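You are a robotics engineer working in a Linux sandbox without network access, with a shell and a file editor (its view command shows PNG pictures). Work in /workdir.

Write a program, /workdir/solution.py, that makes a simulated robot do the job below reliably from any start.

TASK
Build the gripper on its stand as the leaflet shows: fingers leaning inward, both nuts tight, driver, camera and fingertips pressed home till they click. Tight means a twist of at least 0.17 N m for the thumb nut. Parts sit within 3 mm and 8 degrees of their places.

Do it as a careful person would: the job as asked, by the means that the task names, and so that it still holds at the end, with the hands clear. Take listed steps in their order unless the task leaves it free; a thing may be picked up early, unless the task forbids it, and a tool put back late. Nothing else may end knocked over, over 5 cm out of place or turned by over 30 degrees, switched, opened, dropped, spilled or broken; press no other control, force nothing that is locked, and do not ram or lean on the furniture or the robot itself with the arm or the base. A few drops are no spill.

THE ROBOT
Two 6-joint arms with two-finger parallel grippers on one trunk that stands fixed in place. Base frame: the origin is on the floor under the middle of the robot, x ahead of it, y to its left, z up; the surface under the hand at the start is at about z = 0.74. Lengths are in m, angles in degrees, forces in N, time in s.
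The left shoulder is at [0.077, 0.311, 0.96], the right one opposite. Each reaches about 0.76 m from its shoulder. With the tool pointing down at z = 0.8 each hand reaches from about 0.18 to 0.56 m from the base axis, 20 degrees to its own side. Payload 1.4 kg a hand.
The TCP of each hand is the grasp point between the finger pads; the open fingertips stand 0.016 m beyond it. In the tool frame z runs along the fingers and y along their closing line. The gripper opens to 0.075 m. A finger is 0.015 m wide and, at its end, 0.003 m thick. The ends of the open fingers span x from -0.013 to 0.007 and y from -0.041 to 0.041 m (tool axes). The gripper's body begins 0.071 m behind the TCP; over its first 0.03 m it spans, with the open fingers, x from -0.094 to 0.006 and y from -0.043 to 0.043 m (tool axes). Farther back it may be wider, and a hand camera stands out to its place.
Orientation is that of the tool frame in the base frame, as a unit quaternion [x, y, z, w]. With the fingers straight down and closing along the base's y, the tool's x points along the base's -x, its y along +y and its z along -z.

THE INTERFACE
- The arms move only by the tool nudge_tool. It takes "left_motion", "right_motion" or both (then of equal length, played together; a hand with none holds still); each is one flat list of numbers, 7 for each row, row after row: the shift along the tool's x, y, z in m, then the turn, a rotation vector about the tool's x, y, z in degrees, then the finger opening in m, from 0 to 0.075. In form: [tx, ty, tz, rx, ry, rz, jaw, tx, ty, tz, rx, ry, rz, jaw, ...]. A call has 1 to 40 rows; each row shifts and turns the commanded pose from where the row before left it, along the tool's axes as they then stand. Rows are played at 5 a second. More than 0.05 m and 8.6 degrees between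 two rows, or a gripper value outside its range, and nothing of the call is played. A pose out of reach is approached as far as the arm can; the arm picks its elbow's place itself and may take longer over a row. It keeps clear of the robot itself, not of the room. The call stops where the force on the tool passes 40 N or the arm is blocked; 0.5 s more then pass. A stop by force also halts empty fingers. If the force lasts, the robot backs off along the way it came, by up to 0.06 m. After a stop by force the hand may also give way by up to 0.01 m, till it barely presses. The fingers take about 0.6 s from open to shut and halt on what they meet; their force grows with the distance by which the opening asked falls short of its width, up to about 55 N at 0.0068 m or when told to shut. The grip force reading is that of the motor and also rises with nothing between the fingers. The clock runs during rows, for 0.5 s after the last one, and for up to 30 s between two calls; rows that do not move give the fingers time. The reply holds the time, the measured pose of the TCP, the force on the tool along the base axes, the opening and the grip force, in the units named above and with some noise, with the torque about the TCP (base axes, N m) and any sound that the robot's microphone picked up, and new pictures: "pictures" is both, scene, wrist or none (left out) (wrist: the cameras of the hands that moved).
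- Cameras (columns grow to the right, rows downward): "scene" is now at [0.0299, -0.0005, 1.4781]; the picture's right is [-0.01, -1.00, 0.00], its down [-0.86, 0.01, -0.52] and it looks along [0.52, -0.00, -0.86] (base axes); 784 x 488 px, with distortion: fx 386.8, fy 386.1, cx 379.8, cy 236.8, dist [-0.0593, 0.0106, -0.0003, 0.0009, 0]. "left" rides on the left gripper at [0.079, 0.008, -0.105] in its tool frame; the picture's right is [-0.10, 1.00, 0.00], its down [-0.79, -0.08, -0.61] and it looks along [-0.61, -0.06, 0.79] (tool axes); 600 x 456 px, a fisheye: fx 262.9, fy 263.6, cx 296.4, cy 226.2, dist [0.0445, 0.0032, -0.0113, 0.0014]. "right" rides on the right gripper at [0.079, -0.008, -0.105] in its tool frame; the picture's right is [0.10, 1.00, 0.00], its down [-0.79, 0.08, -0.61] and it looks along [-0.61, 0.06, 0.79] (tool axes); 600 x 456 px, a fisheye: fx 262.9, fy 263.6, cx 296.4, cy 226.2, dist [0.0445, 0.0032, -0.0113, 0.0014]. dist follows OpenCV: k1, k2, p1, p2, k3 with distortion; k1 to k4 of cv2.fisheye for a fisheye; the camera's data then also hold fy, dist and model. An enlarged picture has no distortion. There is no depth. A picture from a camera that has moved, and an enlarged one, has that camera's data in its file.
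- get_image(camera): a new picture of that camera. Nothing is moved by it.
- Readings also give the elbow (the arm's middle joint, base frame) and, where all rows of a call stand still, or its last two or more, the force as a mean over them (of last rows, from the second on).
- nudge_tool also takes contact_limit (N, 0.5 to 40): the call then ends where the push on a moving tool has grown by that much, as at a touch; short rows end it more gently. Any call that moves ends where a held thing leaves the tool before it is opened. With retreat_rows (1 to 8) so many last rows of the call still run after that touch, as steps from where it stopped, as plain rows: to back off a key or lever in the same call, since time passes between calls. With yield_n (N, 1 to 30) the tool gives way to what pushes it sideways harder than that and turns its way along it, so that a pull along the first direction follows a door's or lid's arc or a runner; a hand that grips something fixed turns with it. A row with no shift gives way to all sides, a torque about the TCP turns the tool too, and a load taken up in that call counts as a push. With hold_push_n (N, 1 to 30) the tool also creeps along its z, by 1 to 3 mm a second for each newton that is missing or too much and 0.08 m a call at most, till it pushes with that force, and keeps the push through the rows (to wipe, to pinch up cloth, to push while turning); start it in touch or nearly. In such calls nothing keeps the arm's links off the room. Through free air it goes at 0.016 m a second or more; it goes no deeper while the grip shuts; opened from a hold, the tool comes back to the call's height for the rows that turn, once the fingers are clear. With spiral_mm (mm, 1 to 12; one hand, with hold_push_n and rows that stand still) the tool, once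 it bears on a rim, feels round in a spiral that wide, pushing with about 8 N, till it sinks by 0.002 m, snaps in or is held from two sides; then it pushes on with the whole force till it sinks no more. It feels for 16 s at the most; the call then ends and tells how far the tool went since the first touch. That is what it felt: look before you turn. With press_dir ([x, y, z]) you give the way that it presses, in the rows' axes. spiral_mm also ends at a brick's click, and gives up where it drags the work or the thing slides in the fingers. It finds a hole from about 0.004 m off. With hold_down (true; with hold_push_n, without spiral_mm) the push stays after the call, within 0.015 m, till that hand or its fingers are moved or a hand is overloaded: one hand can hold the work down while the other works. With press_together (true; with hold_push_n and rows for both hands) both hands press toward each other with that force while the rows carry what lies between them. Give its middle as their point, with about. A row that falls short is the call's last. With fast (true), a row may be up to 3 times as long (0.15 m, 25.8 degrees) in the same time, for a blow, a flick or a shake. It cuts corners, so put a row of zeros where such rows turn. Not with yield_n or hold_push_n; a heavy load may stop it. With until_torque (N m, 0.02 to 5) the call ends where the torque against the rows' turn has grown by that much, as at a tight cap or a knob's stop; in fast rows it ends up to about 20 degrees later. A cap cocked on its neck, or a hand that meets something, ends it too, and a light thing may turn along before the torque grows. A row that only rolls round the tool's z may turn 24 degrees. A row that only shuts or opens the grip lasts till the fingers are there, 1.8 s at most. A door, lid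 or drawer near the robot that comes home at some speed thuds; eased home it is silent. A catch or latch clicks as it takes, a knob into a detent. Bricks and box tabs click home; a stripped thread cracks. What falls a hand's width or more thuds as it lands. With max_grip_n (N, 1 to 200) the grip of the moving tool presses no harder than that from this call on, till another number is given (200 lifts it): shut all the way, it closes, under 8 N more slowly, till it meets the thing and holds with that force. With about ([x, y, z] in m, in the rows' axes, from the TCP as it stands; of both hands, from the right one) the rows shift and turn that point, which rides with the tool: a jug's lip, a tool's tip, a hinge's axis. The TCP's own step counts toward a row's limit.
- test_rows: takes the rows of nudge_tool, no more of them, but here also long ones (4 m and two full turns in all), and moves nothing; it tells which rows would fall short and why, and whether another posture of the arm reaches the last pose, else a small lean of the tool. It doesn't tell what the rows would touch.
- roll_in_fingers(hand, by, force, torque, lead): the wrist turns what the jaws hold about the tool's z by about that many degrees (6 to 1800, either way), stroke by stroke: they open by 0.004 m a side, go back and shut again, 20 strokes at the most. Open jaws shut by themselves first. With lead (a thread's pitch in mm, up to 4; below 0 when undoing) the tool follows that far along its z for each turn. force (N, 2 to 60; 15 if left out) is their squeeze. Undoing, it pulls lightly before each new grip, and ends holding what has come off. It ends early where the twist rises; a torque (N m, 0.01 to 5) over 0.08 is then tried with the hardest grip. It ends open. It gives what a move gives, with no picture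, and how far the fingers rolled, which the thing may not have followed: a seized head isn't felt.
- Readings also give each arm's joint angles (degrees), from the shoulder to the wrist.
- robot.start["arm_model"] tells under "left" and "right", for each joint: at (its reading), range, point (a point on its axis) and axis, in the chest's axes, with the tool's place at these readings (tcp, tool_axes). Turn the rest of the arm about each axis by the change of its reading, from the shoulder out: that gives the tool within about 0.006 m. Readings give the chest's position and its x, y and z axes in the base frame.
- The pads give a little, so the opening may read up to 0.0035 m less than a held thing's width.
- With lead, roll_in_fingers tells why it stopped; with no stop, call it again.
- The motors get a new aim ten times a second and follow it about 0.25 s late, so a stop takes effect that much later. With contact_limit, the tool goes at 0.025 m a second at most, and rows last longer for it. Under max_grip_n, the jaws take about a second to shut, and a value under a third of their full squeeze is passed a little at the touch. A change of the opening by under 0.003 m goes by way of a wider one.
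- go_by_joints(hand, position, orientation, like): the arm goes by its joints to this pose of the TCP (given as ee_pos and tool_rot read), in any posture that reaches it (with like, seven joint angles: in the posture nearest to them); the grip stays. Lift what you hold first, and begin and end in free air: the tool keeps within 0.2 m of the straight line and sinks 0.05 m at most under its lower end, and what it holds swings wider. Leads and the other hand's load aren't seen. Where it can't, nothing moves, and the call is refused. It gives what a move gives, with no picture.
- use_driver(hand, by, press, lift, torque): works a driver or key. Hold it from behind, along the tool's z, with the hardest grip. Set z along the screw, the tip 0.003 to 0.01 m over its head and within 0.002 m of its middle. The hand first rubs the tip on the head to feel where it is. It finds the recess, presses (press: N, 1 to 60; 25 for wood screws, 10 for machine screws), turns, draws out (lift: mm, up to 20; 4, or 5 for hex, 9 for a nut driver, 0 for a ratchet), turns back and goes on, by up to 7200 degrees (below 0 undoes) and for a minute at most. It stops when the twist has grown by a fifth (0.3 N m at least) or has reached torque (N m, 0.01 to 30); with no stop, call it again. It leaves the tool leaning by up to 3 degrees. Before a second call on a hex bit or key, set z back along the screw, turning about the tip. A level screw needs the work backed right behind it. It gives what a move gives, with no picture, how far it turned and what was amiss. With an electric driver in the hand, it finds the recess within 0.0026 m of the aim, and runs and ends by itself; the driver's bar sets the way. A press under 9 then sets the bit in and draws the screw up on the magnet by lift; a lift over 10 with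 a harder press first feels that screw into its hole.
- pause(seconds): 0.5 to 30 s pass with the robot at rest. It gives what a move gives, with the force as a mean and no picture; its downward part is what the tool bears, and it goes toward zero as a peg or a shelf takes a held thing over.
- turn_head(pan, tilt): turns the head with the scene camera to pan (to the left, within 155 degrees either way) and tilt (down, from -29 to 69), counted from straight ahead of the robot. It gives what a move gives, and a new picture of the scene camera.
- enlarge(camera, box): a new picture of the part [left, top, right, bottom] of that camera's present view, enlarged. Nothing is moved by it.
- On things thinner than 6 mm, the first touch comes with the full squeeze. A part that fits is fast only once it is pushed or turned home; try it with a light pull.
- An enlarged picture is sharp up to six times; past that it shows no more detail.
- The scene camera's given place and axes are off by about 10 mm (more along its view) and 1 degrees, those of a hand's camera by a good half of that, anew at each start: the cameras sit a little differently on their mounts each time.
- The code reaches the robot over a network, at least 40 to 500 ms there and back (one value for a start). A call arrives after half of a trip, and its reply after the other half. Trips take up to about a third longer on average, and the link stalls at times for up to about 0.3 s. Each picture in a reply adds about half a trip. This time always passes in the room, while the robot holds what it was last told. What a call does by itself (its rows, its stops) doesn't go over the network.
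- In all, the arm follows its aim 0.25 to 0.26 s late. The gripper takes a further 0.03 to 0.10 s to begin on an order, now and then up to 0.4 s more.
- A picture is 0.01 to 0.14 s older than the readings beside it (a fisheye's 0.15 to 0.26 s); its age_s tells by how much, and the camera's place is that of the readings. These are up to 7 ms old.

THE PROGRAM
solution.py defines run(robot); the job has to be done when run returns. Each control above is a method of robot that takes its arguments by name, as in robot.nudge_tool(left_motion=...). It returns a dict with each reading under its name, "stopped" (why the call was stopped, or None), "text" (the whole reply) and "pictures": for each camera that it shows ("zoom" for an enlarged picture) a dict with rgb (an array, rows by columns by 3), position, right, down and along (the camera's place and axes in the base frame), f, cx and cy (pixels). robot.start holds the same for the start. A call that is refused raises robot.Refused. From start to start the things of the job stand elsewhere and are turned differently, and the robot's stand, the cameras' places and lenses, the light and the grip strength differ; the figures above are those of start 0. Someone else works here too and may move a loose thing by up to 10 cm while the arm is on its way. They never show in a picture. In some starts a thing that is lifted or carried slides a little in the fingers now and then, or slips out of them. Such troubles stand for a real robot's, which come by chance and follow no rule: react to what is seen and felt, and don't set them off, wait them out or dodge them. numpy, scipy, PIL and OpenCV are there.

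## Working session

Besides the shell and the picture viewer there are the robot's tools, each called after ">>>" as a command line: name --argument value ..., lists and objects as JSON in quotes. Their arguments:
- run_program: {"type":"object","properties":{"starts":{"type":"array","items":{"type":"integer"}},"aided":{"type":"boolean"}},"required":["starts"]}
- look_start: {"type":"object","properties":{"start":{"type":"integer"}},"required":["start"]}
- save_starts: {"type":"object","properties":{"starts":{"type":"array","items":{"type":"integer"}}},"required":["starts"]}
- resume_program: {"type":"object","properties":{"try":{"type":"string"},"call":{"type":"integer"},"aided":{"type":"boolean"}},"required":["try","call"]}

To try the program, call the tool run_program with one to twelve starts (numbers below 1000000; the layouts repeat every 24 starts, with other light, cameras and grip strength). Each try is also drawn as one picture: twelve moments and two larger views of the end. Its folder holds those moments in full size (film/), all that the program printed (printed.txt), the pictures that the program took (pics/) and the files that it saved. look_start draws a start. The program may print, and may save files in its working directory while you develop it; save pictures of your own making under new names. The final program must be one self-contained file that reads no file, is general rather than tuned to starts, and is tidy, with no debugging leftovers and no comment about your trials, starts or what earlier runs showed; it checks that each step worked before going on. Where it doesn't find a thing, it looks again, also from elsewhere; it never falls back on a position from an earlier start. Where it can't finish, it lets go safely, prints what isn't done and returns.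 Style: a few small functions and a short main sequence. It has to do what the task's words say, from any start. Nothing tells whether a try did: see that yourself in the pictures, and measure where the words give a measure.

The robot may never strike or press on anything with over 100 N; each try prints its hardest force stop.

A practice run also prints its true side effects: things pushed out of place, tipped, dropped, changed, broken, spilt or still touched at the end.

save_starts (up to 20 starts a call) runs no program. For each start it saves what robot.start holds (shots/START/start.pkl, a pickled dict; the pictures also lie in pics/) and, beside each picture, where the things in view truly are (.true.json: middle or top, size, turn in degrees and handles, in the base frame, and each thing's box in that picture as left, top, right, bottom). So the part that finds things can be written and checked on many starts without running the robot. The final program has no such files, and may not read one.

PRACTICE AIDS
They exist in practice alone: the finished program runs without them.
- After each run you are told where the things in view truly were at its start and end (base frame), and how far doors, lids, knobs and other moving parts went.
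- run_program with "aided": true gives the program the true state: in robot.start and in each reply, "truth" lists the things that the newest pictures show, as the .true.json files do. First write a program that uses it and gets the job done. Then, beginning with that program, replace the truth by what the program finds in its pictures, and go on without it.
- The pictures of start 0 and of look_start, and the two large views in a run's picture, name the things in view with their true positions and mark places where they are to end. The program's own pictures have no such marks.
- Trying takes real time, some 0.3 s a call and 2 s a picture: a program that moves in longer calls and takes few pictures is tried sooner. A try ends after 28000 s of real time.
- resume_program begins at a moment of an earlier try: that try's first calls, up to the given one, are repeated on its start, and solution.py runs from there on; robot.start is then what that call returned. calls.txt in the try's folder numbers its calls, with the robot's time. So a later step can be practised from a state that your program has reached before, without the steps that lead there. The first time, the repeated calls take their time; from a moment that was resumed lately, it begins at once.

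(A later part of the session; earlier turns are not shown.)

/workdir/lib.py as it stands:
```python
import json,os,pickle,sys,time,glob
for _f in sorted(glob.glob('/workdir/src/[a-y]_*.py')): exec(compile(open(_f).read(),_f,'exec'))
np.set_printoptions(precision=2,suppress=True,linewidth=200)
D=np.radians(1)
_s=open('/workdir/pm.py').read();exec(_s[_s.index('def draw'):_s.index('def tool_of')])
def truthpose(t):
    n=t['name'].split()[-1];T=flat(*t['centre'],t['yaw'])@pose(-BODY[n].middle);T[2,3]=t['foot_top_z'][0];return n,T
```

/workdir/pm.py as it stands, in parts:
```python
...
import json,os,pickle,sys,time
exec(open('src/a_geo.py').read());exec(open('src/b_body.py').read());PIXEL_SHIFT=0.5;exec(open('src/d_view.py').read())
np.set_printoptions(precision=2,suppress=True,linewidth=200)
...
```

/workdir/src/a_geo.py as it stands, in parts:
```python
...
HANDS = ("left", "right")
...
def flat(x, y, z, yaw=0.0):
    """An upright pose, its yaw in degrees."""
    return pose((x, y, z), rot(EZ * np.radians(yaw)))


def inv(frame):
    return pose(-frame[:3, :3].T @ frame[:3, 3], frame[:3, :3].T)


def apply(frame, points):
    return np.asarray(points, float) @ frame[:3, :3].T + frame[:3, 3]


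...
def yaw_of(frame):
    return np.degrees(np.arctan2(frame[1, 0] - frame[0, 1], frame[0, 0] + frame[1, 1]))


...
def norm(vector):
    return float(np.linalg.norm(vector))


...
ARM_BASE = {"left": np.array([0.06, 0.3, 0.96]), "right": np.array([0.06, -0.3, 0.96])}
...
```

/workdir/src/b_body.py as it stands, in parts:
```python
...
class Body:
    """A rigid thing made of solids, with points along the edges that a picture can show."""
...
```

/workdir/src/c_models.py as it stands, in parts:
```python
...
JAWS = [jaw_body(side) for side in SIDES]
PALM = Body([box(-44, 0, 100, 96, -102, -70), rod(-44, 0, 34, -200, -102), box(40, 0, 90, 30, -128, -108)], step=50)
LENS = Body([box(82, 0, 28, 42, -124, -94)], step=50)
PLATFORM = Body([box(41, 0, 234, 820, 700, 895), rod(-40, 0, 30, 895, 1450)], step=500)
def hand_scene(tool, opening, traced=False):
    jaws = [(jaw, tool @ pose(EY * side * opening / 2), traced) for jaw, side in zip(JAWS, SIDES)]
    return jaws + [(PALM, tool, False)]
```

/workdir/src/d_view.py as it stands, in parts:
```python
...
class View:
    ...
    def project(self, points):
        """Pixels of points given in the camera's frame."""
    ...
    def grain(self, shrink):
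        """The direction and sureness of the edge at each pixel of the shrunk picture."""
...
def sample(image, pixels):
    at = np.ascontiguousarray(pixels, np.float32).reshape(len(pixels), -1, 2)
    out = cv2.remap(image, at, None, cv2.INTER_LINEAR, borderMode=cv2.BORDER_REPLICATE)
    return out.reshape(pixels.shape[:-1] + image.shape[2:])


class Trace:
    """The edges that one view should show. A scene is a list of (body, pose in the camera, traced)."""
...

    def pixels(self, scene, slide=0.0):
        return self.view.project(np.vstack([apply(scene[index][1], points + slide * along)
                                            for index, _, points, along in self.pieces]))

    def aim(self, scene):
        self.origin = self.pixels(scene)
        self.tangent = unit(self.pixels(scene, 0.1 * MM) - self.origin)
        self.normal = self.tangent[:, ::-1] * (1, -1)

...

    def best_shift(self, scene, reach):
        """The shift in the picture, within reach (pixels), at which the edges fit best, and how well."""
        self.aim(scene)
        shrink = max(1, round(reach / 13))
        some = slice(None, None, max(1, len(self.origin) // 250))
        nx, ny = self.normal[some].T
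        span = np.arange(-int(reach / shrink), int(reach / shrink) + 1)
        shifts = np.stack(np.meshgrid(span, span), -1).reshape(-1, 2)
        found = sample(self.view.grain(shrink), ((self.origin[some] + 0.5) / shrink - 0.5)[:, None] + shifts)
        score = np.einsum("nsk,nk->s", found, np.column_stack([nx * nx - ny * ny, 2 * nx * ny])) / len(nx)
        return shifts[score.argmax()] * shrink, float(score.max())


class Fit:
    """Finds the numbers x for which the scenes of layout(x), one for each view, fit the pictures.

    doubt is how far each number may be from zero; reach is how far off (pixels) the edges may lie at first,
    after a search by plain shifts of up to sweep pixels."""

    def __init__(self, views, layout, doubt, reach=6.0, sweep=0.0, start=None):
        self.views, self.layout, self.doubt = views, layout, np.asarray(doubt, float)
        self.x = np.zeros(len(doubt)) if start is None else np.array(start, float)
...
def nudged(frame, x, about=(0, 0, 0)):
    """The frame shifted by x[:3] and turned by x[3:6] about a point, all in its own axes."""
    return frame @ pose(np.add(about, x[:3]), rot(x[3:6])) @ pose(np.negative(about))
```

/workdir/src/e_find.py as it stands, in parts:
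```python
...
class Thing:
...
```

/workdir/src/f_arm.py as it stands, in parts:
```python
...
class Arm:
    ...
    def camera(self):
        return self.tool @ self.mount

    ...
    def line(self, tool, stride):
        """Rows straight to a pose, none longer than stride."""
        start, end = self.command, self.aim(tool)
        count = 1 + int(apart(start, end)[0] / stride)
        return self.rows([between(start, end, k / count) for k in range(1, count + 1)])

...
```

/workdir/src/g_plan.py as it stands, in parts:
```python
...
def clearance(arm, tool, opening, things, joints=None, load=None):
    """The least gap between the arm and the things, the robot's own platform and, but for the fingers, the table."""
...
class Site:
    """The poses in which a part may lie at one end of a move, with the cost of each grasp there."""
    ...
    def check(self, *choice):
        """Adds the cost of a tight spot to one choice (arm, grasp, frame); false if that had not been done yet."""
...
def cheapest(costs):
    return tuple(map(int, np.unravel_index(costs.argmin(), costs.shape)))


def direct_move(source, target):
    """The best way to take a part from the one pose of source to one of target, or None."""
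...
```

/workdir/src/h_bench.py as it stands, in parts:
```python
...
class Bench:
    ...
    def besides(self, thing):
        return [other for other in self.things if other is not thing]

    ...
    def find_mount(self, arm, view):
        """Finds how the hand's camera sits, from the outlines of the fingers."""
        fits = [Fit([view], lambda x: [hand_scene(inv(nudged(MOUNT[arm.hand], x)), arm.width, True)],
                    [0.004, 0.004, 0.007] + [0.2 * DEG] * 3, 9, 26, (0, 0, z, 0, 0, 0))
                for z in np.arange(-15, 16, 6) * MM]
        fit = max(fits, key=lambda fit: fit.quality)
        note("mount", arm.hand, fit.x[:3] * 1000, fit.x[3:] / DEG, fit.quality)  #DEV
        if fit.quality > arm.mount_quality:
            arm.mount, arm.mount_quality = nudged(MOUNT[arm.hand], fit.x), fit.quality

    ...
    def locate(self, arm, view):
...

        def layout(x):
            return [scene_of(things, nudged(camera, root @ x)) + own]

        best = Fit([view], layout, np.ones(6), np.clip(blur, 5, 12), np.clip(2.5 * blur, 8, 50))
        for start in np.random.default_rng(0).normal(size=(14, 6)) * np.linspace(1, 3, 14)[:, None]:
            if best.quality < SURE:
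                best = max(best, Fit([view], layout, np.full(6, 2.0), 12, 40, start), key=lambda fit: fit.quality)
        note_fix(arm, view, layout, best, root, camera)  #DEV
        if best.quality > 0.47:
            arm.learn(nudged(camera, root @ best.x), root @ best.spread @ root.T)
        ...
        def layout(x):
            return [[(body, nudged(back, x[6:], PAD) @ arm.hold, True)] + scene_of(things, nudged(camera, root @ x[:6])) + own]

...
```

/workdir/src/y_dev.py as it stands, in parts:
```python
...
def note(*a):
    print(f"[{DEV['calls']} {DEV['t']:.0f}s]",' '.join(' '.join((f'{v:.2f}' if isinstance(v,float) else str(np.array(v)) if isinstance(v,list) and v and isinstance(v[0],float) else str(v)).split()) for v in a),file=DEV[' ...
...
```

```bash
cd /workdir && python - <<'E'
import re
s=open('src/h_bench.py').read()
old=s[s.index("        fits = [Fit([view], lambda x: [hand_scene"):s.index('        note("mount"')]
new='''        def layout(x):
            return [hand_scene(inv(nudged(MOUNT[arm.hand], x)), arm.width, True)]

        scene = layout(np.zeros(6))[0]
        shifts = np.mgrid[-11:12, -11:12, -20:21:2].reshape(3, -1).T * MM
        scores = Trace(view, scene).scores(scene, shifts)
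        fit = max((Fit([view], layout, [0.004, 0.004, 0.007] + [0.2 * DEG] * 3, 4, start=(*shifts[k], 0, 0, 0))
                   for k in np.argsort(-scores)[:3]), key=lambda fit: fit.quality)
'''
s=s.replace(old,new)
open('src/h_bench.py','w').write(s)
s=open('src/d_view.py').read()
old=s[s.index("    def best_shift"):s.index("class Fit")]
new='''    def agreement(self, pixels, some, shrink):
        """How well the picture's edges run like some of ours, for each of many sets of their pixels."""
        nx, ny = self.normal[some].T
        found = sample(self.view.grain(shrink), (pixels + 0.5) / shrink - 0.5)
        return np.einsum("nsk,nk->s", found, np.column_stack([nx * nx - ny * ny, 2 * nx * ny])) / len(nx)

    def scores(self, scene, shifts):
        """The agreement for each of these shifts of the camera."""
        self.aim(scene)
        some = slice(None, None, max(1, len(self.origin) // 100))
        return self.agreement(self.view.project(self.points(scene)[some, None] - shifts), some, 2)

    def best_shift(self, scene, reach):
        """The shift in the picture, within reach (pixels), at which the edges fit best, and how well."""
        self.aim(scene)
        shrink = max(1, round(reach / 13))
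        some = slice(None, None, max(1, len(self.origin) // 250))
        span = shrink * np.arange(-int(reach / shrink), int(reach / shrink) + 1)
        shifts = np.stack(np.meshgrid(span, span), -1).reshape(-1, 2)
        score = self.agreement(self.origin[some, None] + shifts, some, shrink)
        return shifts[score.argmax()], float(score.max())


'''
s=s.replace(old,new)
s=s.replace('''    def pixels(self, scene, slide=0.0):
        return self.view.project(np.vstack([apply(scene[index][1], points + slide * along)
                                            for index, _, points, along in self.pieces]))
''','''    def points(self, scene, slide=0.0):
        return np.vstack([apply(scene[index][1], points + slide * along) for index, _, points, along in self.pieces])

    def pixels(self, scene, slide=0.0):
        return self.view.project(self.points(scene, slide))
''')
open('src/d_view.py','w').write(s)
E
python t11.py 2>&1 | head -24
```

```text
[0 0s] 0 0.97 [ 0.13 -0.03 0.22] fix 0.74 4.00 1.98 t 0.40 | 0.95 [0.12 0.06 0.27] fix 0.86 5.13 4.18 t 0.37 |
[0 0s] 1 0.30 [6.8 6.25 3.98] fix 0.75 9.11 2.44 t 0.37 | 0.84 [ 0.12 -0.12 0.06] fix 0.83 9.95 2.88 t 0.40 |
[0 0s] 2 0.93 [ 0.24 -0.01 -0.02] fix 0.72 4.78 4.06 t 0.39 | 0.97 [ 0.28 0.01 -0.01] fix 0.83 4.04 1.88 t 0.38 |
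[0 0s] 3 0.91 [0.28 0. 1.12] fix 0.74 12.93 5.26 t 0.40 | 0.97 [0.18 0.01 0.14] fix 0.85 5.41 4.52 t 0.39 |
[0 0s] 4 0.30 [-5.19 -3.35 13.76] fix 0.70 15.27 3.45 t 0.38 | 0.30 [-4.97 -7.11 5.33] fix 0.90 7.74 4.16 t 0.24 |
[0 0s] 5 0.30 [ 0.36 -1.03 10.62] fix 0.71 15.84 4.54 t 0.35 | 0.30 [ 1.48 -1.05 9.61] fix 0.82 8.32 3.03 t 0.36 |
[0 0s] 6 0.30 [6.54 4.9 4.21] fix 0.64 21.84 7.28 t 0.32 | 0.30 [-3.89 2.22 5.46] fix 0.64 13.23 4.15 t 0.76 |
[0 0s] 7 0.30 [ 4.52 -5.78 6.22] fix 0.79 9.33 1.55 t 0.35 | 0.97 [0.18 0.02 0.02] fix 0.82 3.31 1.92 t 0.40 |
[0 0s] 8 0.95 [ 0.17 -0.02 0.03] fix 0.78 3.92 2.67 t 0.62 | 0.30 [-2.32 1.58 4.42] fix 0.84 6.76 3.09 t 0.35 |
[0 0s] 9 0.92 [ 0.11 -0.06 0.2 ] fix 0.77 13.35 3.70 t 0.38 | 0.30 [-6.61 -0.75 8.33] fix 0.68 11.95 4.57 t 0.38 |
[0 0s] 10 0.92 [ 0.26 0.02 -0.01] fix 0.84 4.74 2.61 t 0.41 | 0.87 [ 0.31 0.05 -0.08] fix 0.85 5.25 0.79 t 0.36 |
[0 0s] 11 0.95 [0.22 0. 0.19] fix 0.86 10.41 3.16 t 0.64 | 0.98 [0.18 0.02 0.11] fix 0.80 3.14 1.55 t 0.37 |
[0 0s] 12 0.96 [0.16 0.04 0.07] fix 0.78 4.90 2.48 t 0.43 | 0.30 [-5.81 -0.41 5.44] fix 0.84 8.07 3.80 t 0.33 |
[0 0s] 13 0.96 [ 0.2 0.02 -0.19] fix 0.60 5.43 5.06 t 0.40 | 0.93 [0.28 0.04 0.03] fix 0.55 3.10 5.56 t 3.41 |
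[0 0s] 14 0.96 [ 0.18 -0.04 0.05] fix 0.68 7.12 2.97 t 0.42 | 0.30 [2.36 1.55 4.86] fix 0.74 5.08 2.97 t 0.34 |
[0 0s] 15 0.30 [-9.76 -0.98 9.59] fix 0.45 0.00 0.00 t 4.14 | 0.89 [0.22 0.02 0.01] fix 0.77 2.85 1.24 t 0.42 |
[0 0s] 16 0.30 [-6.92 3.69 5.11] fix 0.65 8.04 1.31 t 0.36 | 0.90 [0.07 0.03 0.05] fix 0.84 3.94 3.37 t 0.40 |
[0 0s] 17 0.30 [-2.87 0. 14.46] fix 0.46 0.00 0.00 t 3.29 | 0.97 [0.07 0.03 0.29] fix 0.52 5.97 3.09 t 3.43 |
[0 0s] 18 0.98 [ 0.19 -0. -0. ] fix 0.82 5.75 1.70 t 0.35 | 0.95 [0.2 0.01 0.13] fix 0.72 2.79 3.45 t 0.35 |
[0 0s] 19 0.95 [ 0.2 -0.03 0.02] fix 0.76 2.43 3.02 t 0.42 | 0.30 [-0.8 -1.08 6.86] fix 0.76 5.54 2.35 t 0.32 |
[0 0s] 20 0.97 [ 0.18 -0.02 0.1 ] fix 0.82 4.46 2.80 t 0.40 | 0.97 [0.17 0.04 0.1 ] fix 0.77 6.30 6.02 t 0.63 |
[0 0s] 21 0.93 [ 0.23 -0.02 0.19] fix 0.78 2.25 2.45 t 0.43 | 0.30 [-0.13 1.85 3.17] fix 0.77 3.63 1.36 t 0.35 |
[0 0s] 22 0.96 [ 0.17 -0.04 0.17] fix 0.68 8.52 2.96 t 0.40 | 0.84 [ 0.15 -0.1 0.07] fix 0.80 2.74 4.07 t 0.64 |
[0 0s] 23 0.30 [ 0.17 3.63 10.15] fix 0.81 10.81 5.82 t 0.61 | 0.30 [ 2.52 -4. 4.57] fix 0.86 1.90 1.79 t 0.36 |
```

```bash
cd /workdir && python - <<'E'
s=open('src/c_models.py').read()
s=s.replace("rod(-44, 0, 34, -200, -102), box(40, 0, 90, 30, -128, -108)], step=50)","rod(-44, 0, 34, -200, -102)], step=50)")
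s=s.replace("LENS = Body([box(82, 0, 28, 42, -124, -94)], step=50)","LENS = Body([box(82, 0, 28, 42, -124, -94), box(40, 0, 90, 30, -128, -108)], step=50)")
open('src/c_models.py','w').write(s)
E
python t11.py 2>&1 | head -24
```

```text
[0 0s] 0 0.97 [ 0.13 -0.03 0.22] fix 0.74 4.00 1.98 t 0.38 | 0.95 [0.12 0.06 0.27] fix 0.86 5.13 4.18 t 0.38 |
[0 0s] 1 0.87 [ 0.26 -0.06 0.07] fix 0.75 3.76 2.20 t 0.35 | 0.84 [ 0.12 -0.12 0.06] fix 0.83 9.95 2.88 t 0.33 |
[0 0s] 2 0.93 [ 0.24 -0.01 -0.02] fix 0.72 4.78 4.06 t 0.35 | 0.97 [ 0.28 0.01 -0.01] fix 0.83 4.04 1.88 t 0.33 |
[0 0s] 3 0.91 [0.28 0. 1.12] fix 0.74 12.93 5.26 t 0.34 | 0.97 [0.18 0.01 0.14] fix 0.85 5.41 4.52 t 0.36 |
[0 0s] 4 0.92 [ 0.46 -0.01 -0.53] fix 0.72 2.60 3.59 t 0.37 | 0.76 [ 0.43 0.05 -0.44] fix 0.91 5.73 4.37 t 0.21 |
[0 0s] 5 0.94 [ 0.14 -0.05 0.11] fix 0.74 15.11 4.34 t 0.35 | 0.91 [ 0.17 -0.01 0.12] fix 0.83 2.27 2.86 t 0.35 |
[0 0s] 6 0.97 [ 0.23 -0.04 0.1 ] fix 0.74 24.15 7.78 t 0.33 | 0.96 [ 0.18 0.03 -0.01] fix 0.66 4.73 3.57 t 0.53 |
[0 0s] 7 0.96 [ 0.22 -0.04 0.21] fix 0.79 3.03 1.31 t 0.35 | 0.97 [0.18 0.02 0.02] fix 0.82 3.31 1.92 t 0.35 |
[0 0s] 8 0.95 [ 0.17 -0.02 0.03] fix 0.78 3.92 2.67 t 0.56 | 0.96 [0.21 0.03 0.02] fix 0.85 6.09 3.00 t 0.34 |
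[0 0s] 9 0.92 [ 0.11 -0.06 0.2 ] fix 0.77 13.35 3.70 t 0.35 | 0.84 [ 0.14 0.1 -0.04] fix 0.68 4.28 4.47 t 0.40 |
[0 0s] 10 0.92 [ 0.26 0.02 -0.01] fix 0.84 4.74 2.61 t 0.38 | 0.87 [ 0.31 0.05 -0.08] fix 0.85 5.25 0.79 t 0.34 |
[0 0s] 11 0.95 [0.22 0. 0.19] fix 0.86 10.41 3.16 t 0.60 | 0.98 [0.18 0.02 0.11] fix 0.80 3.14 1.55 t 0.35 |
[0 0s] 12 0.96 [0.16 0.04 0.07] fix 0.78 4.90 2.48 t 0.41 | 0.98 [0.14 0. 0.06] fix 0.84 2.92 3.96 t 0.38 |
[0 0s] 13 0.96 [ 0.2 0.02 -0.19] fix 0.60 5.43 5.06 t 0.39 | 0.93 [0.28 0.04 0.03] fix 0.55 3.10 5.56 t 3.21 |
[0 0s] 14 0.96 [ 0.18 -0.04 0.05] fix 0.68 7.12 2.97 t 0.39 | 0.95 [0.22 0.04 0.06] fix 0.78 3.24 3.00 t 0.35 |
[0 0s] 15 0.94 [ 0.36 -0.02 -0.5 ] fix 0.71 4.58 5.20 t 0.36 | 0.89 [0.22 0.02 0.01] fix 0.77 2.85 1.24 t 0.34 |
[0 0s] 16 0.97 [ 0.05 -0.04 0.14] fix 0.80 4.16 1.82 t 0.36 | 0.90 [0.07 0.03 0.05] fix 0.84 3.94 3.37 t 0.33 |
[0 0s] 17 0.98 [ 0.17 -0.06 0.06] fix 0.51 7.70 3.15 t 3.06 | 0.97 [0.07 0.03 0.29] fix 0.52 5.97 3.09 t 3.38 |
[0 0s] 18 0.97 [ 0.17 -0. 0.06] fix 0.81 5.60 1.69 t 0.37 | 0.95 [0.2 0.01 0.13] fix 0.72 2.79 3.45 t 0.34 |
[0 0s] 19 0.95 [ 0.19 -0.03 0.04] fix 0.75 2.52 3.04 t 0.40 | 0.93 [0.2 0.04 0.1 ] fix 0.77 2.23 2.27 t 0.36 |
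[0 0s] 20 0.97 [ 0.18 -0.02 0.1 ] fix 0.82 4.46 2.80 t 0.39 | 0.97 [0.17 0.04 0.1 ] fix 0.77 6.30 6.02 t 0.61 |
[0 0s] 21 0.93 [ 0.23 -0.02 0.19] fix 0.78 2.25 2.45 t 0.41 | 0.87 [0.18 0.04 0.01] fix 0.78 2.81 0.79 t 0.37 |
[0 0s] 22 0.96 [ 0.17 -0.04 0.17] fix 0.68 8.52 2.96 t 0.40 | 0.84 [ 0.15 -0.1 0.07] fix 0.80 2.74 4.07 t 0.61 |
[0 0s] 23 0.94 [ 0.17 -0.06 0.26] fix 0.81 2.88 5.62 t 0.63 | 0.90 [0.14 0.07 0.25] fix 0.86 5.92 1.61 t 0.37 |
```

```bash
cd /workdir && cat > t12.py <<'E'
exec(open('lib.py').read())
LAY=pickle.load(open('tmp/layouts24.pkl','rb'))
class R: pass
ST=[("driver",-37,0,25.6,0,9.3),("motor",0,0,25.6,0,12.4),("channel",0,0,70.1,0,36),("pinion",0,0,75.2,0,15),("slider",35.1,0,75.2,0,10.6),("slider",-35.1,0,75.2,180,10.6),("cover",0,0,85.7,0,24.4),("nut",66,0,93.6,0,12.4),("nut",-66,0,93.6,0,12.4),("finger",35.1,0,93.6,0,16.4),("finger",-35.1,0,93.6,180,16.4),("fingertip",23.1,0,147.6,0,13.5),("fingertip",-23.1,0,147.6,0,13.5),("camera",0,-46,44,0,9)]
def alike(kind,T): return [T@flat(0,0,0,a) for a in range(0,360,PERIOD[kind] or 15)]
for s in eval(sys.argv[1]):
    r=R();r.start=pickle.load(open(f'shots/{s}/start.pkl','rb'));b=Bench(r);b.things=[Thing(*x) for x in LAY[s]];S=b.things[0].frame;line=[];t0=time.time()
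    if s>=12: b.things=[t for t in b.things if t.kind!='leaflet']
    for kind,x,y,z,yaw,entry in ST:
        G=S@flat(x*MM,y*MM,z*MM,yaw);best=None
        for th in [t for t in b.things if t.kind==kind and t.loose]:
            src=Site(b.arms,GRASPS[kind],[th.frame],b.besides(th),.016,.04,.4);tg=Site(b.arms,GRASPS[kind],alike(kind,G),b.besides(th),.006,entry*MM+.015)
            m=direct_move(src,tg)
            c=m.cost if m else 99
            if best is None or c<best[0]: best=(c,th,m,src,tg)
        if best is None: line.append(kind[:4]+':none');continue
        c,th,m,src,tg=best
        if m: line.append(f'{kind[:2]}{kind[-1]}:{m.arm.hand[0]}{m.grasp.pitch}/{c:.1f}')
        else: line.append(f'{kind[:2]}{kind[-1]}:RELAY({src.cost.min():.1f},{tg.cost.min():.1f})')
        th.frame=G;th.loose=False
    print(s,(S[:2,3]*1000).round(),' '.join(line),f'{time.time()-t0:.1f}s',flush=True)
E
python t12.py "range(24)"
```

```text
0 [534.  50.] drr:RELAY(inf,0.0) mor:l32/1.1 chl:l25/0.8 pin:l39/6.1 slr:l25/0.5 slr:l-10/1.7 cor:r45/4.1 nut:r25/0.6 nut:l18/0.1 fir:r55/5.6 fir:r45/3.8 fip:l32/2.0 fip:l25/1.4 caa:l39/2.5 4.1s
1 [485. -50.] drr:l18/0.6 mor:r10/0.0 chl:l25/1.1 pin:l25/3.2 slr:l32/1.6 slr:l45/2.8 cor:r18/1.5 nut:r10/0.0 nut:r18/0.1 fir:r18/0.1 fir:RELAY(inf,0.4) fip:r18/1.1 fip:r25/1.4 caa:l39/2.5 4.5s
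2 [484.   0.] drr:l25/2.9 mor:l18/0.1 chl:l18/0.2 pin:l0/2.2 slr:l25/0.9 slr:l10/0.0 cor:r18/1.6 nut:r10/0.0 nut:l10/0.0 fir:r18/0.2 fir:r25/1.6 fip:r18/1.4 fip:r25/1.5 caa:l39/2.5 11.5s
3 [ 484. -100.] drr:r18/1.2 mor:l32/1.1 chl:l32/1.8 pin:r0/1.1 slr:r25/0.5 slr:l25/0.7 cor:r0/1.3 nut:r10/0.0 nut:r18/0.1 fir:r10/0.0 fir:r18/0.1 fip:r18/1.1 fip:r18/1.1 caa:l39/2.5 4.6s
4 [413. 413.] drr:l10/0.1 mor:l10/0.0 chl:l-10/1.5 pin:l0/1.0 slr:l10/0.0 slr:l0/0.9 cor:l10/1.4 nut:l10/0.0 nut:l10/0.0 fir:l10/0.3 fir:l10/0.0 fip:l10/0.9 fip:l10/0.9 caa:l39/2.5 6.6s
5 [ 436. -100.] drr:r0/0.3 mor:l25/0.5 chl:r18/0.1 pin:l25/3.2 slr:r10/0.0 slr:l18/0.5 cor:r0/0.7 nut:r10/0.0 nut:r10/0.0 fir:r10/0.0 fir:r10/0.0 fip:r10/0.9 fip:r18/1.3 caa:RELAY(0.1,0.0) 5.2s
6 [486. -49.] drr:l18/0.6 mor:r18/0.1 chl:l32/1.1 pin:r39/5.2 slr:l32/1.0 slr:RELAY(0.1,0.1) cor:r18/1.5 nut:r10/0.0 nut:r18/0.2 fir:r18/0.2 fir:r25/0.6 fip:r18/1.0 fip:RELAY(0.0,0.3) caa:RELAY(inf,0.0) 2.4s
7 [435. -50.] drr:l10/0.1 mor:r25/0.5 chl:l18/0.1 pin:l18/2.3 slr:l25/0.5 slr:l10/0.3 cor:r0/0.8 nut:r10/0.0 nut:l10/0.0 fir:r10/0.0 fir:r10/0.0 fip:r10/0.9 fip:r18/1.1 caa:l39/2.5 4.3s
8 [484. -49.] drr:l39/2.6 mor:l18/0.1 chl:l25/1.1 pin:l25/3.2 slr:r18/0.1 slr:l18/0.7 cor:r18/1.5 nut:r10/0.0 nut:r25/0.6 fir:r18/0.1 fir:l25/1.0 fip:r18/1.1 fip:r25/1.6 caa:l39/2.5 2.5s
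9 [ 435. -100.] drr:l10/0.2 mor:l18/0.1 chl:l25/1.4 pin:r25/4.1 slr:r10/0.0 slr:l18/0.1 cor:r0/0.7 nut:r10/0.0 nut:r10/0.0 fir:r10/0.0 fir:r-10/2.7 fip:r10/0.9 fip:r10/0.9 caa:l39/2.5 3.2s
10 [ 484. -100.] drr:l25/1.3 mor:r10/0.0 chl:r25/0.5 pin:r0/1.0 slr:r32/1.1 slr:l25/0.6 cor:r0/1.2 nut:r10/0.0 nut:r39/1.9 fir:r10/0.0 fir:r18/1.2 fip:r18/1.1 fip:r18/1.1 caa:l39/2.5 4.2s
11 [ 535. -100.] drr:l39/2.8 mor:r18/0.1 chl:l45/5.0 pin:r0/1.8 slr:r10/0.0 slr:l39/1.9 cor:r25/1.9 nut:r18/0.1 nut:RELAY(inf,0.4) fir:r25/1.2 fir:r25/1.6 fip:r18/1.1 fip:RELAY(inf,0.4) caa:l39/2.5 8.4s
12 [485. -50.] drr:l18/0.7 mor:l32/1.1 chl:l25/1.1 pin:r0/1.1 slr:l32/1.1 slr:l18/0.1 cor:r18/1.5 nut:r10/0.0 nut:l18/0.1 fir:r18/0.1 fir:r18/1.3 fip:r18/1.1 fip:r18/1.2 caa:l39/2.5 5.2s
13 [ 439. -103.] drr:l18/0.6 mor:r10/0.0 chl:RELAY(0.0,0.0) pin:r0/1.0 slr:r0/1.0 slr:l18/0.5 cor:r0/0.7 nut:r10/0.0 nut:r10/0.0 fir:r10/0.0 fir:r10/1.1 fip:r10/0.9 fip:r10/0.9 caa:l39/2.5 3.5s
14 [485.  50.] drr:l10/0.1 mor:l10/0.0 chl:l18/0.1 pin:l0/1.1 slr:l18/0.1 slr:l10/0.0 cor:r25/2.5 nut:r18/0.1 nut:l-20/2.2 fir:RELAY(0.0,0.4) fir:r39/1.9 fip:r25/1.6 fip:r39/2.8 caa:l39/2.5 5.9s
15 [485.  50.] drr:l10/0.1 mor:l10/0.0 chl:l18/0.1 pin:l0/1.1 slr:l18/0.1 slr:l10/0.0 cor:r25/2.5 nut:r18/0.1 nut:l32/1.1 fir:r25/1.6 fir:r39/1.9 fip:l25/1.5 fip:r39/2.7 caa:l39/2.5 4.0s
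16 [485.  -0.] drr:l25/1.3 mor:l10/0.1 chl:l18/0.2 pin:r0/2.1 slr:r10/0.0 slr:l10/0.0 cor:r18/1.6 nut:r10/0.0 nut:r25/0.5 fir:r18/0.2 fir:r39/2.5 fip:r18/1.3 fip:l25/1.6 caa:l39/2.5 4.2s
17 [ 541. -115.] drr:r18/1.2 mor:l39/2.7 chl:RELAY(0.0,0.4) pin:l39/5.3 slr:RELAY(0.0,0.1) slr:l50/4.0 cor:r25/2.0 nut:r18/0.1 nut:r25/0.5 fir:r25/1.2 fir:r32/1.2 fip:r45/3.5 fip:RELAY(0.0,0.4) caa:l39/2.5 4.0s
18 [ 796. -320.] drr:RELAY(0.0,inf) mor:RELAY(0.0,inf) chl:RELAY(0.0,inf) pin:RELAY(0.1,inf) slr:RELAY(0.0,inf) slr:RELAY(0.0,inf) cor:RELAY(0.0,inf) nut:RELAY(0.0,inf) nut:RELAY(0.0,inf) fir:RELAY(0.0,inf) fir:RELAY(0.0,inf) fip:RELAY(0.0,inf) fip:RELAY(0.0,inf) caa:r50/4.5 0.1s
19 [ 485. -100.] drr:r18/1.2 mor:r10/0.0 chl:r18/0.2 pin:l32/4.2 slr:r10/0.3 slr:r10/0.0 cor:r0/1.3 nut:r10/0.0 nut:r18/0.1 fir:r0/0.6 fir:r25/0.5 fip:r18/1.1 fip:l39/2.7 caa:l39/2.5 3.0s
20 [485.  -0.] drr:l10/0.6 mor:l18/0.1 chl:l18/0.2 pin:l18/2.3 slr:l25/0.9 slr:RELAY(0.3,0.0) cor:l18/1.6 nut:r18/0.1 nut:RELAY(inf,0.0) fir:r18/0.2 fir:RELAY(0.5,0.2) fip:r18/1.3 fip:r32/4.6 caa:l39/2.5 3.8s
21 [435.  50.] drr:l18/0.6 mor:l10/0.0 chl:l10/0.0 pin:l0/1.1 slr:l10/0.0 slr:l10/0.0 cor:r18/1.5 nut:l25/0.5 nut:r25/0.5 fir:r18/1.3 fir:RELAY(0.8,0.0) fip:l18/1.1 fip:l10/1.0 caa:l39/2.5 7.9s
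22 [485. -50.] drr:r10/0.5 mor:r10/0.0 chl:l25/1.1 pin:l25/3.2 slr:r18/0.5 slr:RELAY(0.5,0.1) cor:r18/1.5 nut:r10/0.0 nut:r45/3.6 fir:r18/0.1 fir:r50/5.0 fip:r18/1.1 fip:r18/1.2 caa:RELAY(0.3,0.0) 3.0s
23 [435.  -0.] drr:l10/0.1 mor:l10/0.0 chl:l10/0.0 pin:l0/1.0 slr:l18/0.1 slr:RELAY(0.4,0.0) cor:r10/1.4 nut:r10/0.0 nut:RELAY(inf,0.0) fir:r10/0.0 fir:r18/0.1 fip:r18/1.1 fip:r18/1.1 caa:r32/5.7 6.1s
```

```bash
cd /workdir && cat > t13.py <<'E'
exec(open('lib.py').read())
LAY=pickle.load(open('tmp/layouts24.pkl','rb'))
class R: pass
for s in range(24):
    r=R();r.start=pickle.load(open(f'shots/{s}/start.pkl','rb'));b=Bench(r);b.things=[Thing(*x) for x in LAY[s]];S=b.things[0].frame
    if s>=12: b.things=[t for t in b.things if t.kind!='leaflet']
    for th in b.things:
        if not th.loose: continue
        src=Site(b.arms,GRASPS[th.kind],[th.frame],b.besides(th),.016,.04,.4);c0=src.cost.min()
        while True:
            ch=cheapest(src.cost)
            if np.isinf(src.cost[ch]) or src.check(*ch): break
        if src.cost[ch]>0.9:
            d=[norm((th.frame[:3,3]-ARM_BASE[h])[:2]) for h in HANDS]
            print(s,th.kind,(th.frame[:2,3]*1000).round(),round(yaw_of(th.frame)),np.array(d)*1000,round(c0,1),round(src.cost[ch],1),src.grasps[ch[1]].pitch)
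E
python t13.py; python - <<'E'
import json
t=json.load(open('/workdir/shots/0/pics/000_scene.true.json')) if __import__('os').path.exists('/workdir/shots/0/pics/000_scene.true.json') else None
print(str(t)[:600])
E
ls /workdir/shots/0 /workdir/shots/0/pics
```

```text
0 pinion [714. 276.] 86 [654.44 871.49] 0.8 1.3 39
0 finger [630.   1.] -11 [643.49 644.64] 0.5 1.0 39
0 driver [778. 337.] -62 [718.95 959.84] 2.1 inf -20
1 finger [ 690. -334.] -10 [893.53 630.84] 0.5 inf -20
6 camera [628. -61.] -99 [673.01 616.23] 0.5 inf -20
11 fingertip [635. -63.] 81 [680.   621.93] 0.5 inf -20
16 finger [ 694. -313.] -34 [882.28 634.45] 0.8 0.9 39
17 fingertip [512. -73.] -156 [586.03 505.8 ] 0.0 inf -20
22 finger [588. -11.] 174 [612.59 602.14] 0.5 1.6 55
23 slider [556.  15.] 167 [572.34 588.13] 0.2 inf -20
{'time_s': 0.0, 'things': [{'name': 'gear motor', 'centre': [0.664, 0.273, 0.772], 'size': [0.032, 0.032, 0.064], 'yaw': 158.0, 'tilt': 0, 'foot_top_z': [0.74, 0.804], 'box': [263, 155, 281, 178]}, {'name': 'guide channel', 'centre': [0.423, 0.511, 0.748], 'size': [0.15, 0.056, 0.016], 'yaw': -128.0, 'tilt': 0, 'foot_top_z': [0.74, 0.756], 'box': [121, 228, 183, 286]}, {'name': 'pinion', 'centre': [0.714, 0.276, 0.751], 'size': [0.023, 0.024, 0.022], 'yaw': 86.0, 'tilt': 0, 'foot_top_z': [0.74, 0.762], 'box': [271, 150, 281, 161]}, {'name': 'slotted cover', 'centre': [0.408, -0.27, 0.744], 'si
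/workdir/shots/0:
pics
start.pkl

/workdir/shots/0/pics:
000_left.json
000_left.png
000_left.true.json
000_right.json
000_right.png
000_right.true.json
000_scene.json
000_scene.png
000_scene.true.json
```

```bash
cd /workdir && cat > t14.py <<'E'
exec(open('lib.py').read())
LAY=pickle.load(open('tmp/layouts24.pkl','rb'))
class R: pass
ims=[]
for s,kind,xy in [(0,'driver',(778,337)),(1,'finger',(690,-334)),(6,'camera',(628,-61)),(11,'fingertip',(635,-63))]:
    r=R();r.start=pickle.load(open(f'shots/{s}/start.pkl','rb'));b=Bench(r);b.things=[Thing(*x) for x in LAY[s]]
    th=min(b.things,key=lambda t:norm(t.frame[:2,3]*1000-xy))
    src=Site(b.arms,GRASPS[th.kind],[th.frame],b.besides(th),.016,.04,.4)
    print(s,kind)
    for ch in np.argwhere(np.isfinite(src.cost)):
        a=b.arms[ch[0]];g=src.grasps[ch[1]];T=src.tools[ch[1],0]
        gaps=sorted((round(clearance(a,T,g.width+.016,[t])*1000,1),t.kind) for t in b.besides(th))
        if gaps[0][0]>-8: print('  ',a.hand,g.point*1000,g.width,g.pitch,round(src.cost[tuple(ch)],1),gaps[:2],round(clearance(a,T,g.width+.016,[])*1000,1))
    im=np.full((500,500,3),255,np.uint8)
    for t in b.things:
        for so in t.body.filled:
            p=apply(t.frame,so.corners)[:,:2]*1000-xy;p=np.c_[250-p[:,1],250-p[:,0]]
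            cv2.polylines(im,[cv2.convexHull(p.astype(np.int32))],True,(255,0,0) if t is th else (0,0,0))
    ims.append(im)
cv2.imwrite('tmp/m.png',np.vstack([np.hstack(ims[:2]),np.hstack(ims[2:])]))
E
rm -f tmp/m.png; python t14.py
```

```text
0 driver
1 finger
   right [-2.  0. 32.] 0.0212 39 0.5 [(np.float64(-6.3), 'leaflet'), (30.0, 'camera')] 30.0
   right [-2.  0. 32.] 0.0212 45 0.8 [(np.float64(-6.3), 'leaflet'), (30.0, 'camera')] 30.0
   right [-2.  0. 32.] 0.0212 50 1.0 [(np.float64(-6.3), 'leaflet'), (np.float64(24.0), 'camera')] 24.0
   right [-2.  0. 32.] 0.0212 55 1.3 [(np.float64(-7.8), 'leaflet'), (np.float64(11.9), 'camera')] 11.9
   right [-2.  0. 32.] 0.0212 60 1.6 [(np.float64(-7.8), 'leaflet'), (np.float64(-0.1), 'camera')] -0.1
   right [-6.  0. 42.] 0.0206 39 0.6 [(np.float64(-4.8), 'leaflet'), (30.0, 'camera')] 30.0
   right [-6.  0. 42.] 0.0206 45 0.9 [(np.float64(-6.3), 'leaflet'), (30.0, 'camera')] 30.0
   right [-6.  0. 42.] 0.0206 50 1.1 [(np.float64(-6.3), 'leaflet'), (30.0, 'camera')] 30.0
   right [-6.  0. 42.] 0.0206 55 1.4 [(np.float64(-7.6), 'leaflet'), (np.float64(21.9), 'camera')] 21.9
   right [-6.  0. 42.] 0.0206 60 1.7 [(np.float64(-7.8), 'leaflet'), (np.float64(9.9), 'camera')] 9.9
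6 camera
   right [ 0.  0. 20.] 0.044 39 0.5 [(np.float64(-3.8), 'stand'), (np.float64(14.0), 'fingertip')] 30.0
   right [ 0.  0. 20.] 0.022 55 1.3 [(np.float64(-0.1), 'channel'), (np.float64(-0.1), 'cover')] -0.1
   right [12.  0. 20.] 0.022 55 1.6 [(np.float64(-0.1), 'channel'), (np.float64(-0.1), 'cover')] -0.1
   right [-12.   0.  20.] 0.022 55 1.7 [(np.float64(-0.1), 'channel'), (np.float64(-0.1), 'cover')] -0.1
11 fingertip
   right [ 0.  0. 14.] 0.015 39 0.5 [(np.float64(-6.8), 'stand'), (np.float64(9.0), 'nut')] 30.0
```

View /workdir/tmp/m.png

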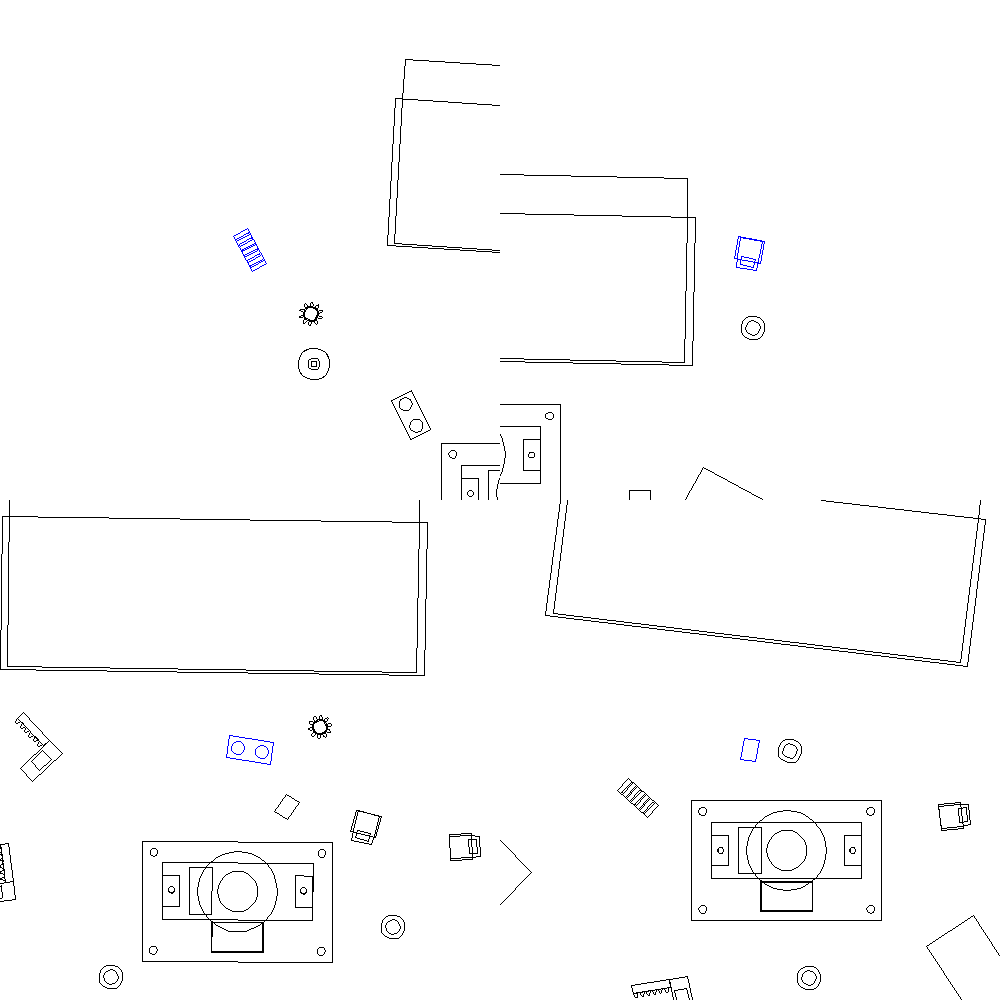

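```bash
cd /workdir && python - <<'E'
import pickle
L=pickle.load(open('runs/010_start7/log.pkl','rb'))
for n,p in L[:60]:
    if p.get('stopped') or 'sound' in p.get('text',''):
        print(n,{k:v for k,v in p.items() if k not in('pictures','text')});print(p['text']);break
print(set(k for n,p in L for k in p))
E
```

```text
{'left_elbow', 'left_joint angles', 'left_mean force', 'right_mean force', 'time', 'left_width', 'right_width', 'right_ee_pos', 'left_gripper_force', 'text', 'right_gripper_force', 'truth', 'right_tool_rot', 'right_wrist_torque', 'left_ee_pos', 'chest axes', 'cmd', 'stopped', 'head pan, tilt', 'right_ft_force', "right joints allow a turn about the tool's z of", 'chest position', 'right_elbow', 'pictures', 'left_wrist_torque', 'right_joint angles', 'left_ft_force', 'left_tool_rot'}
```

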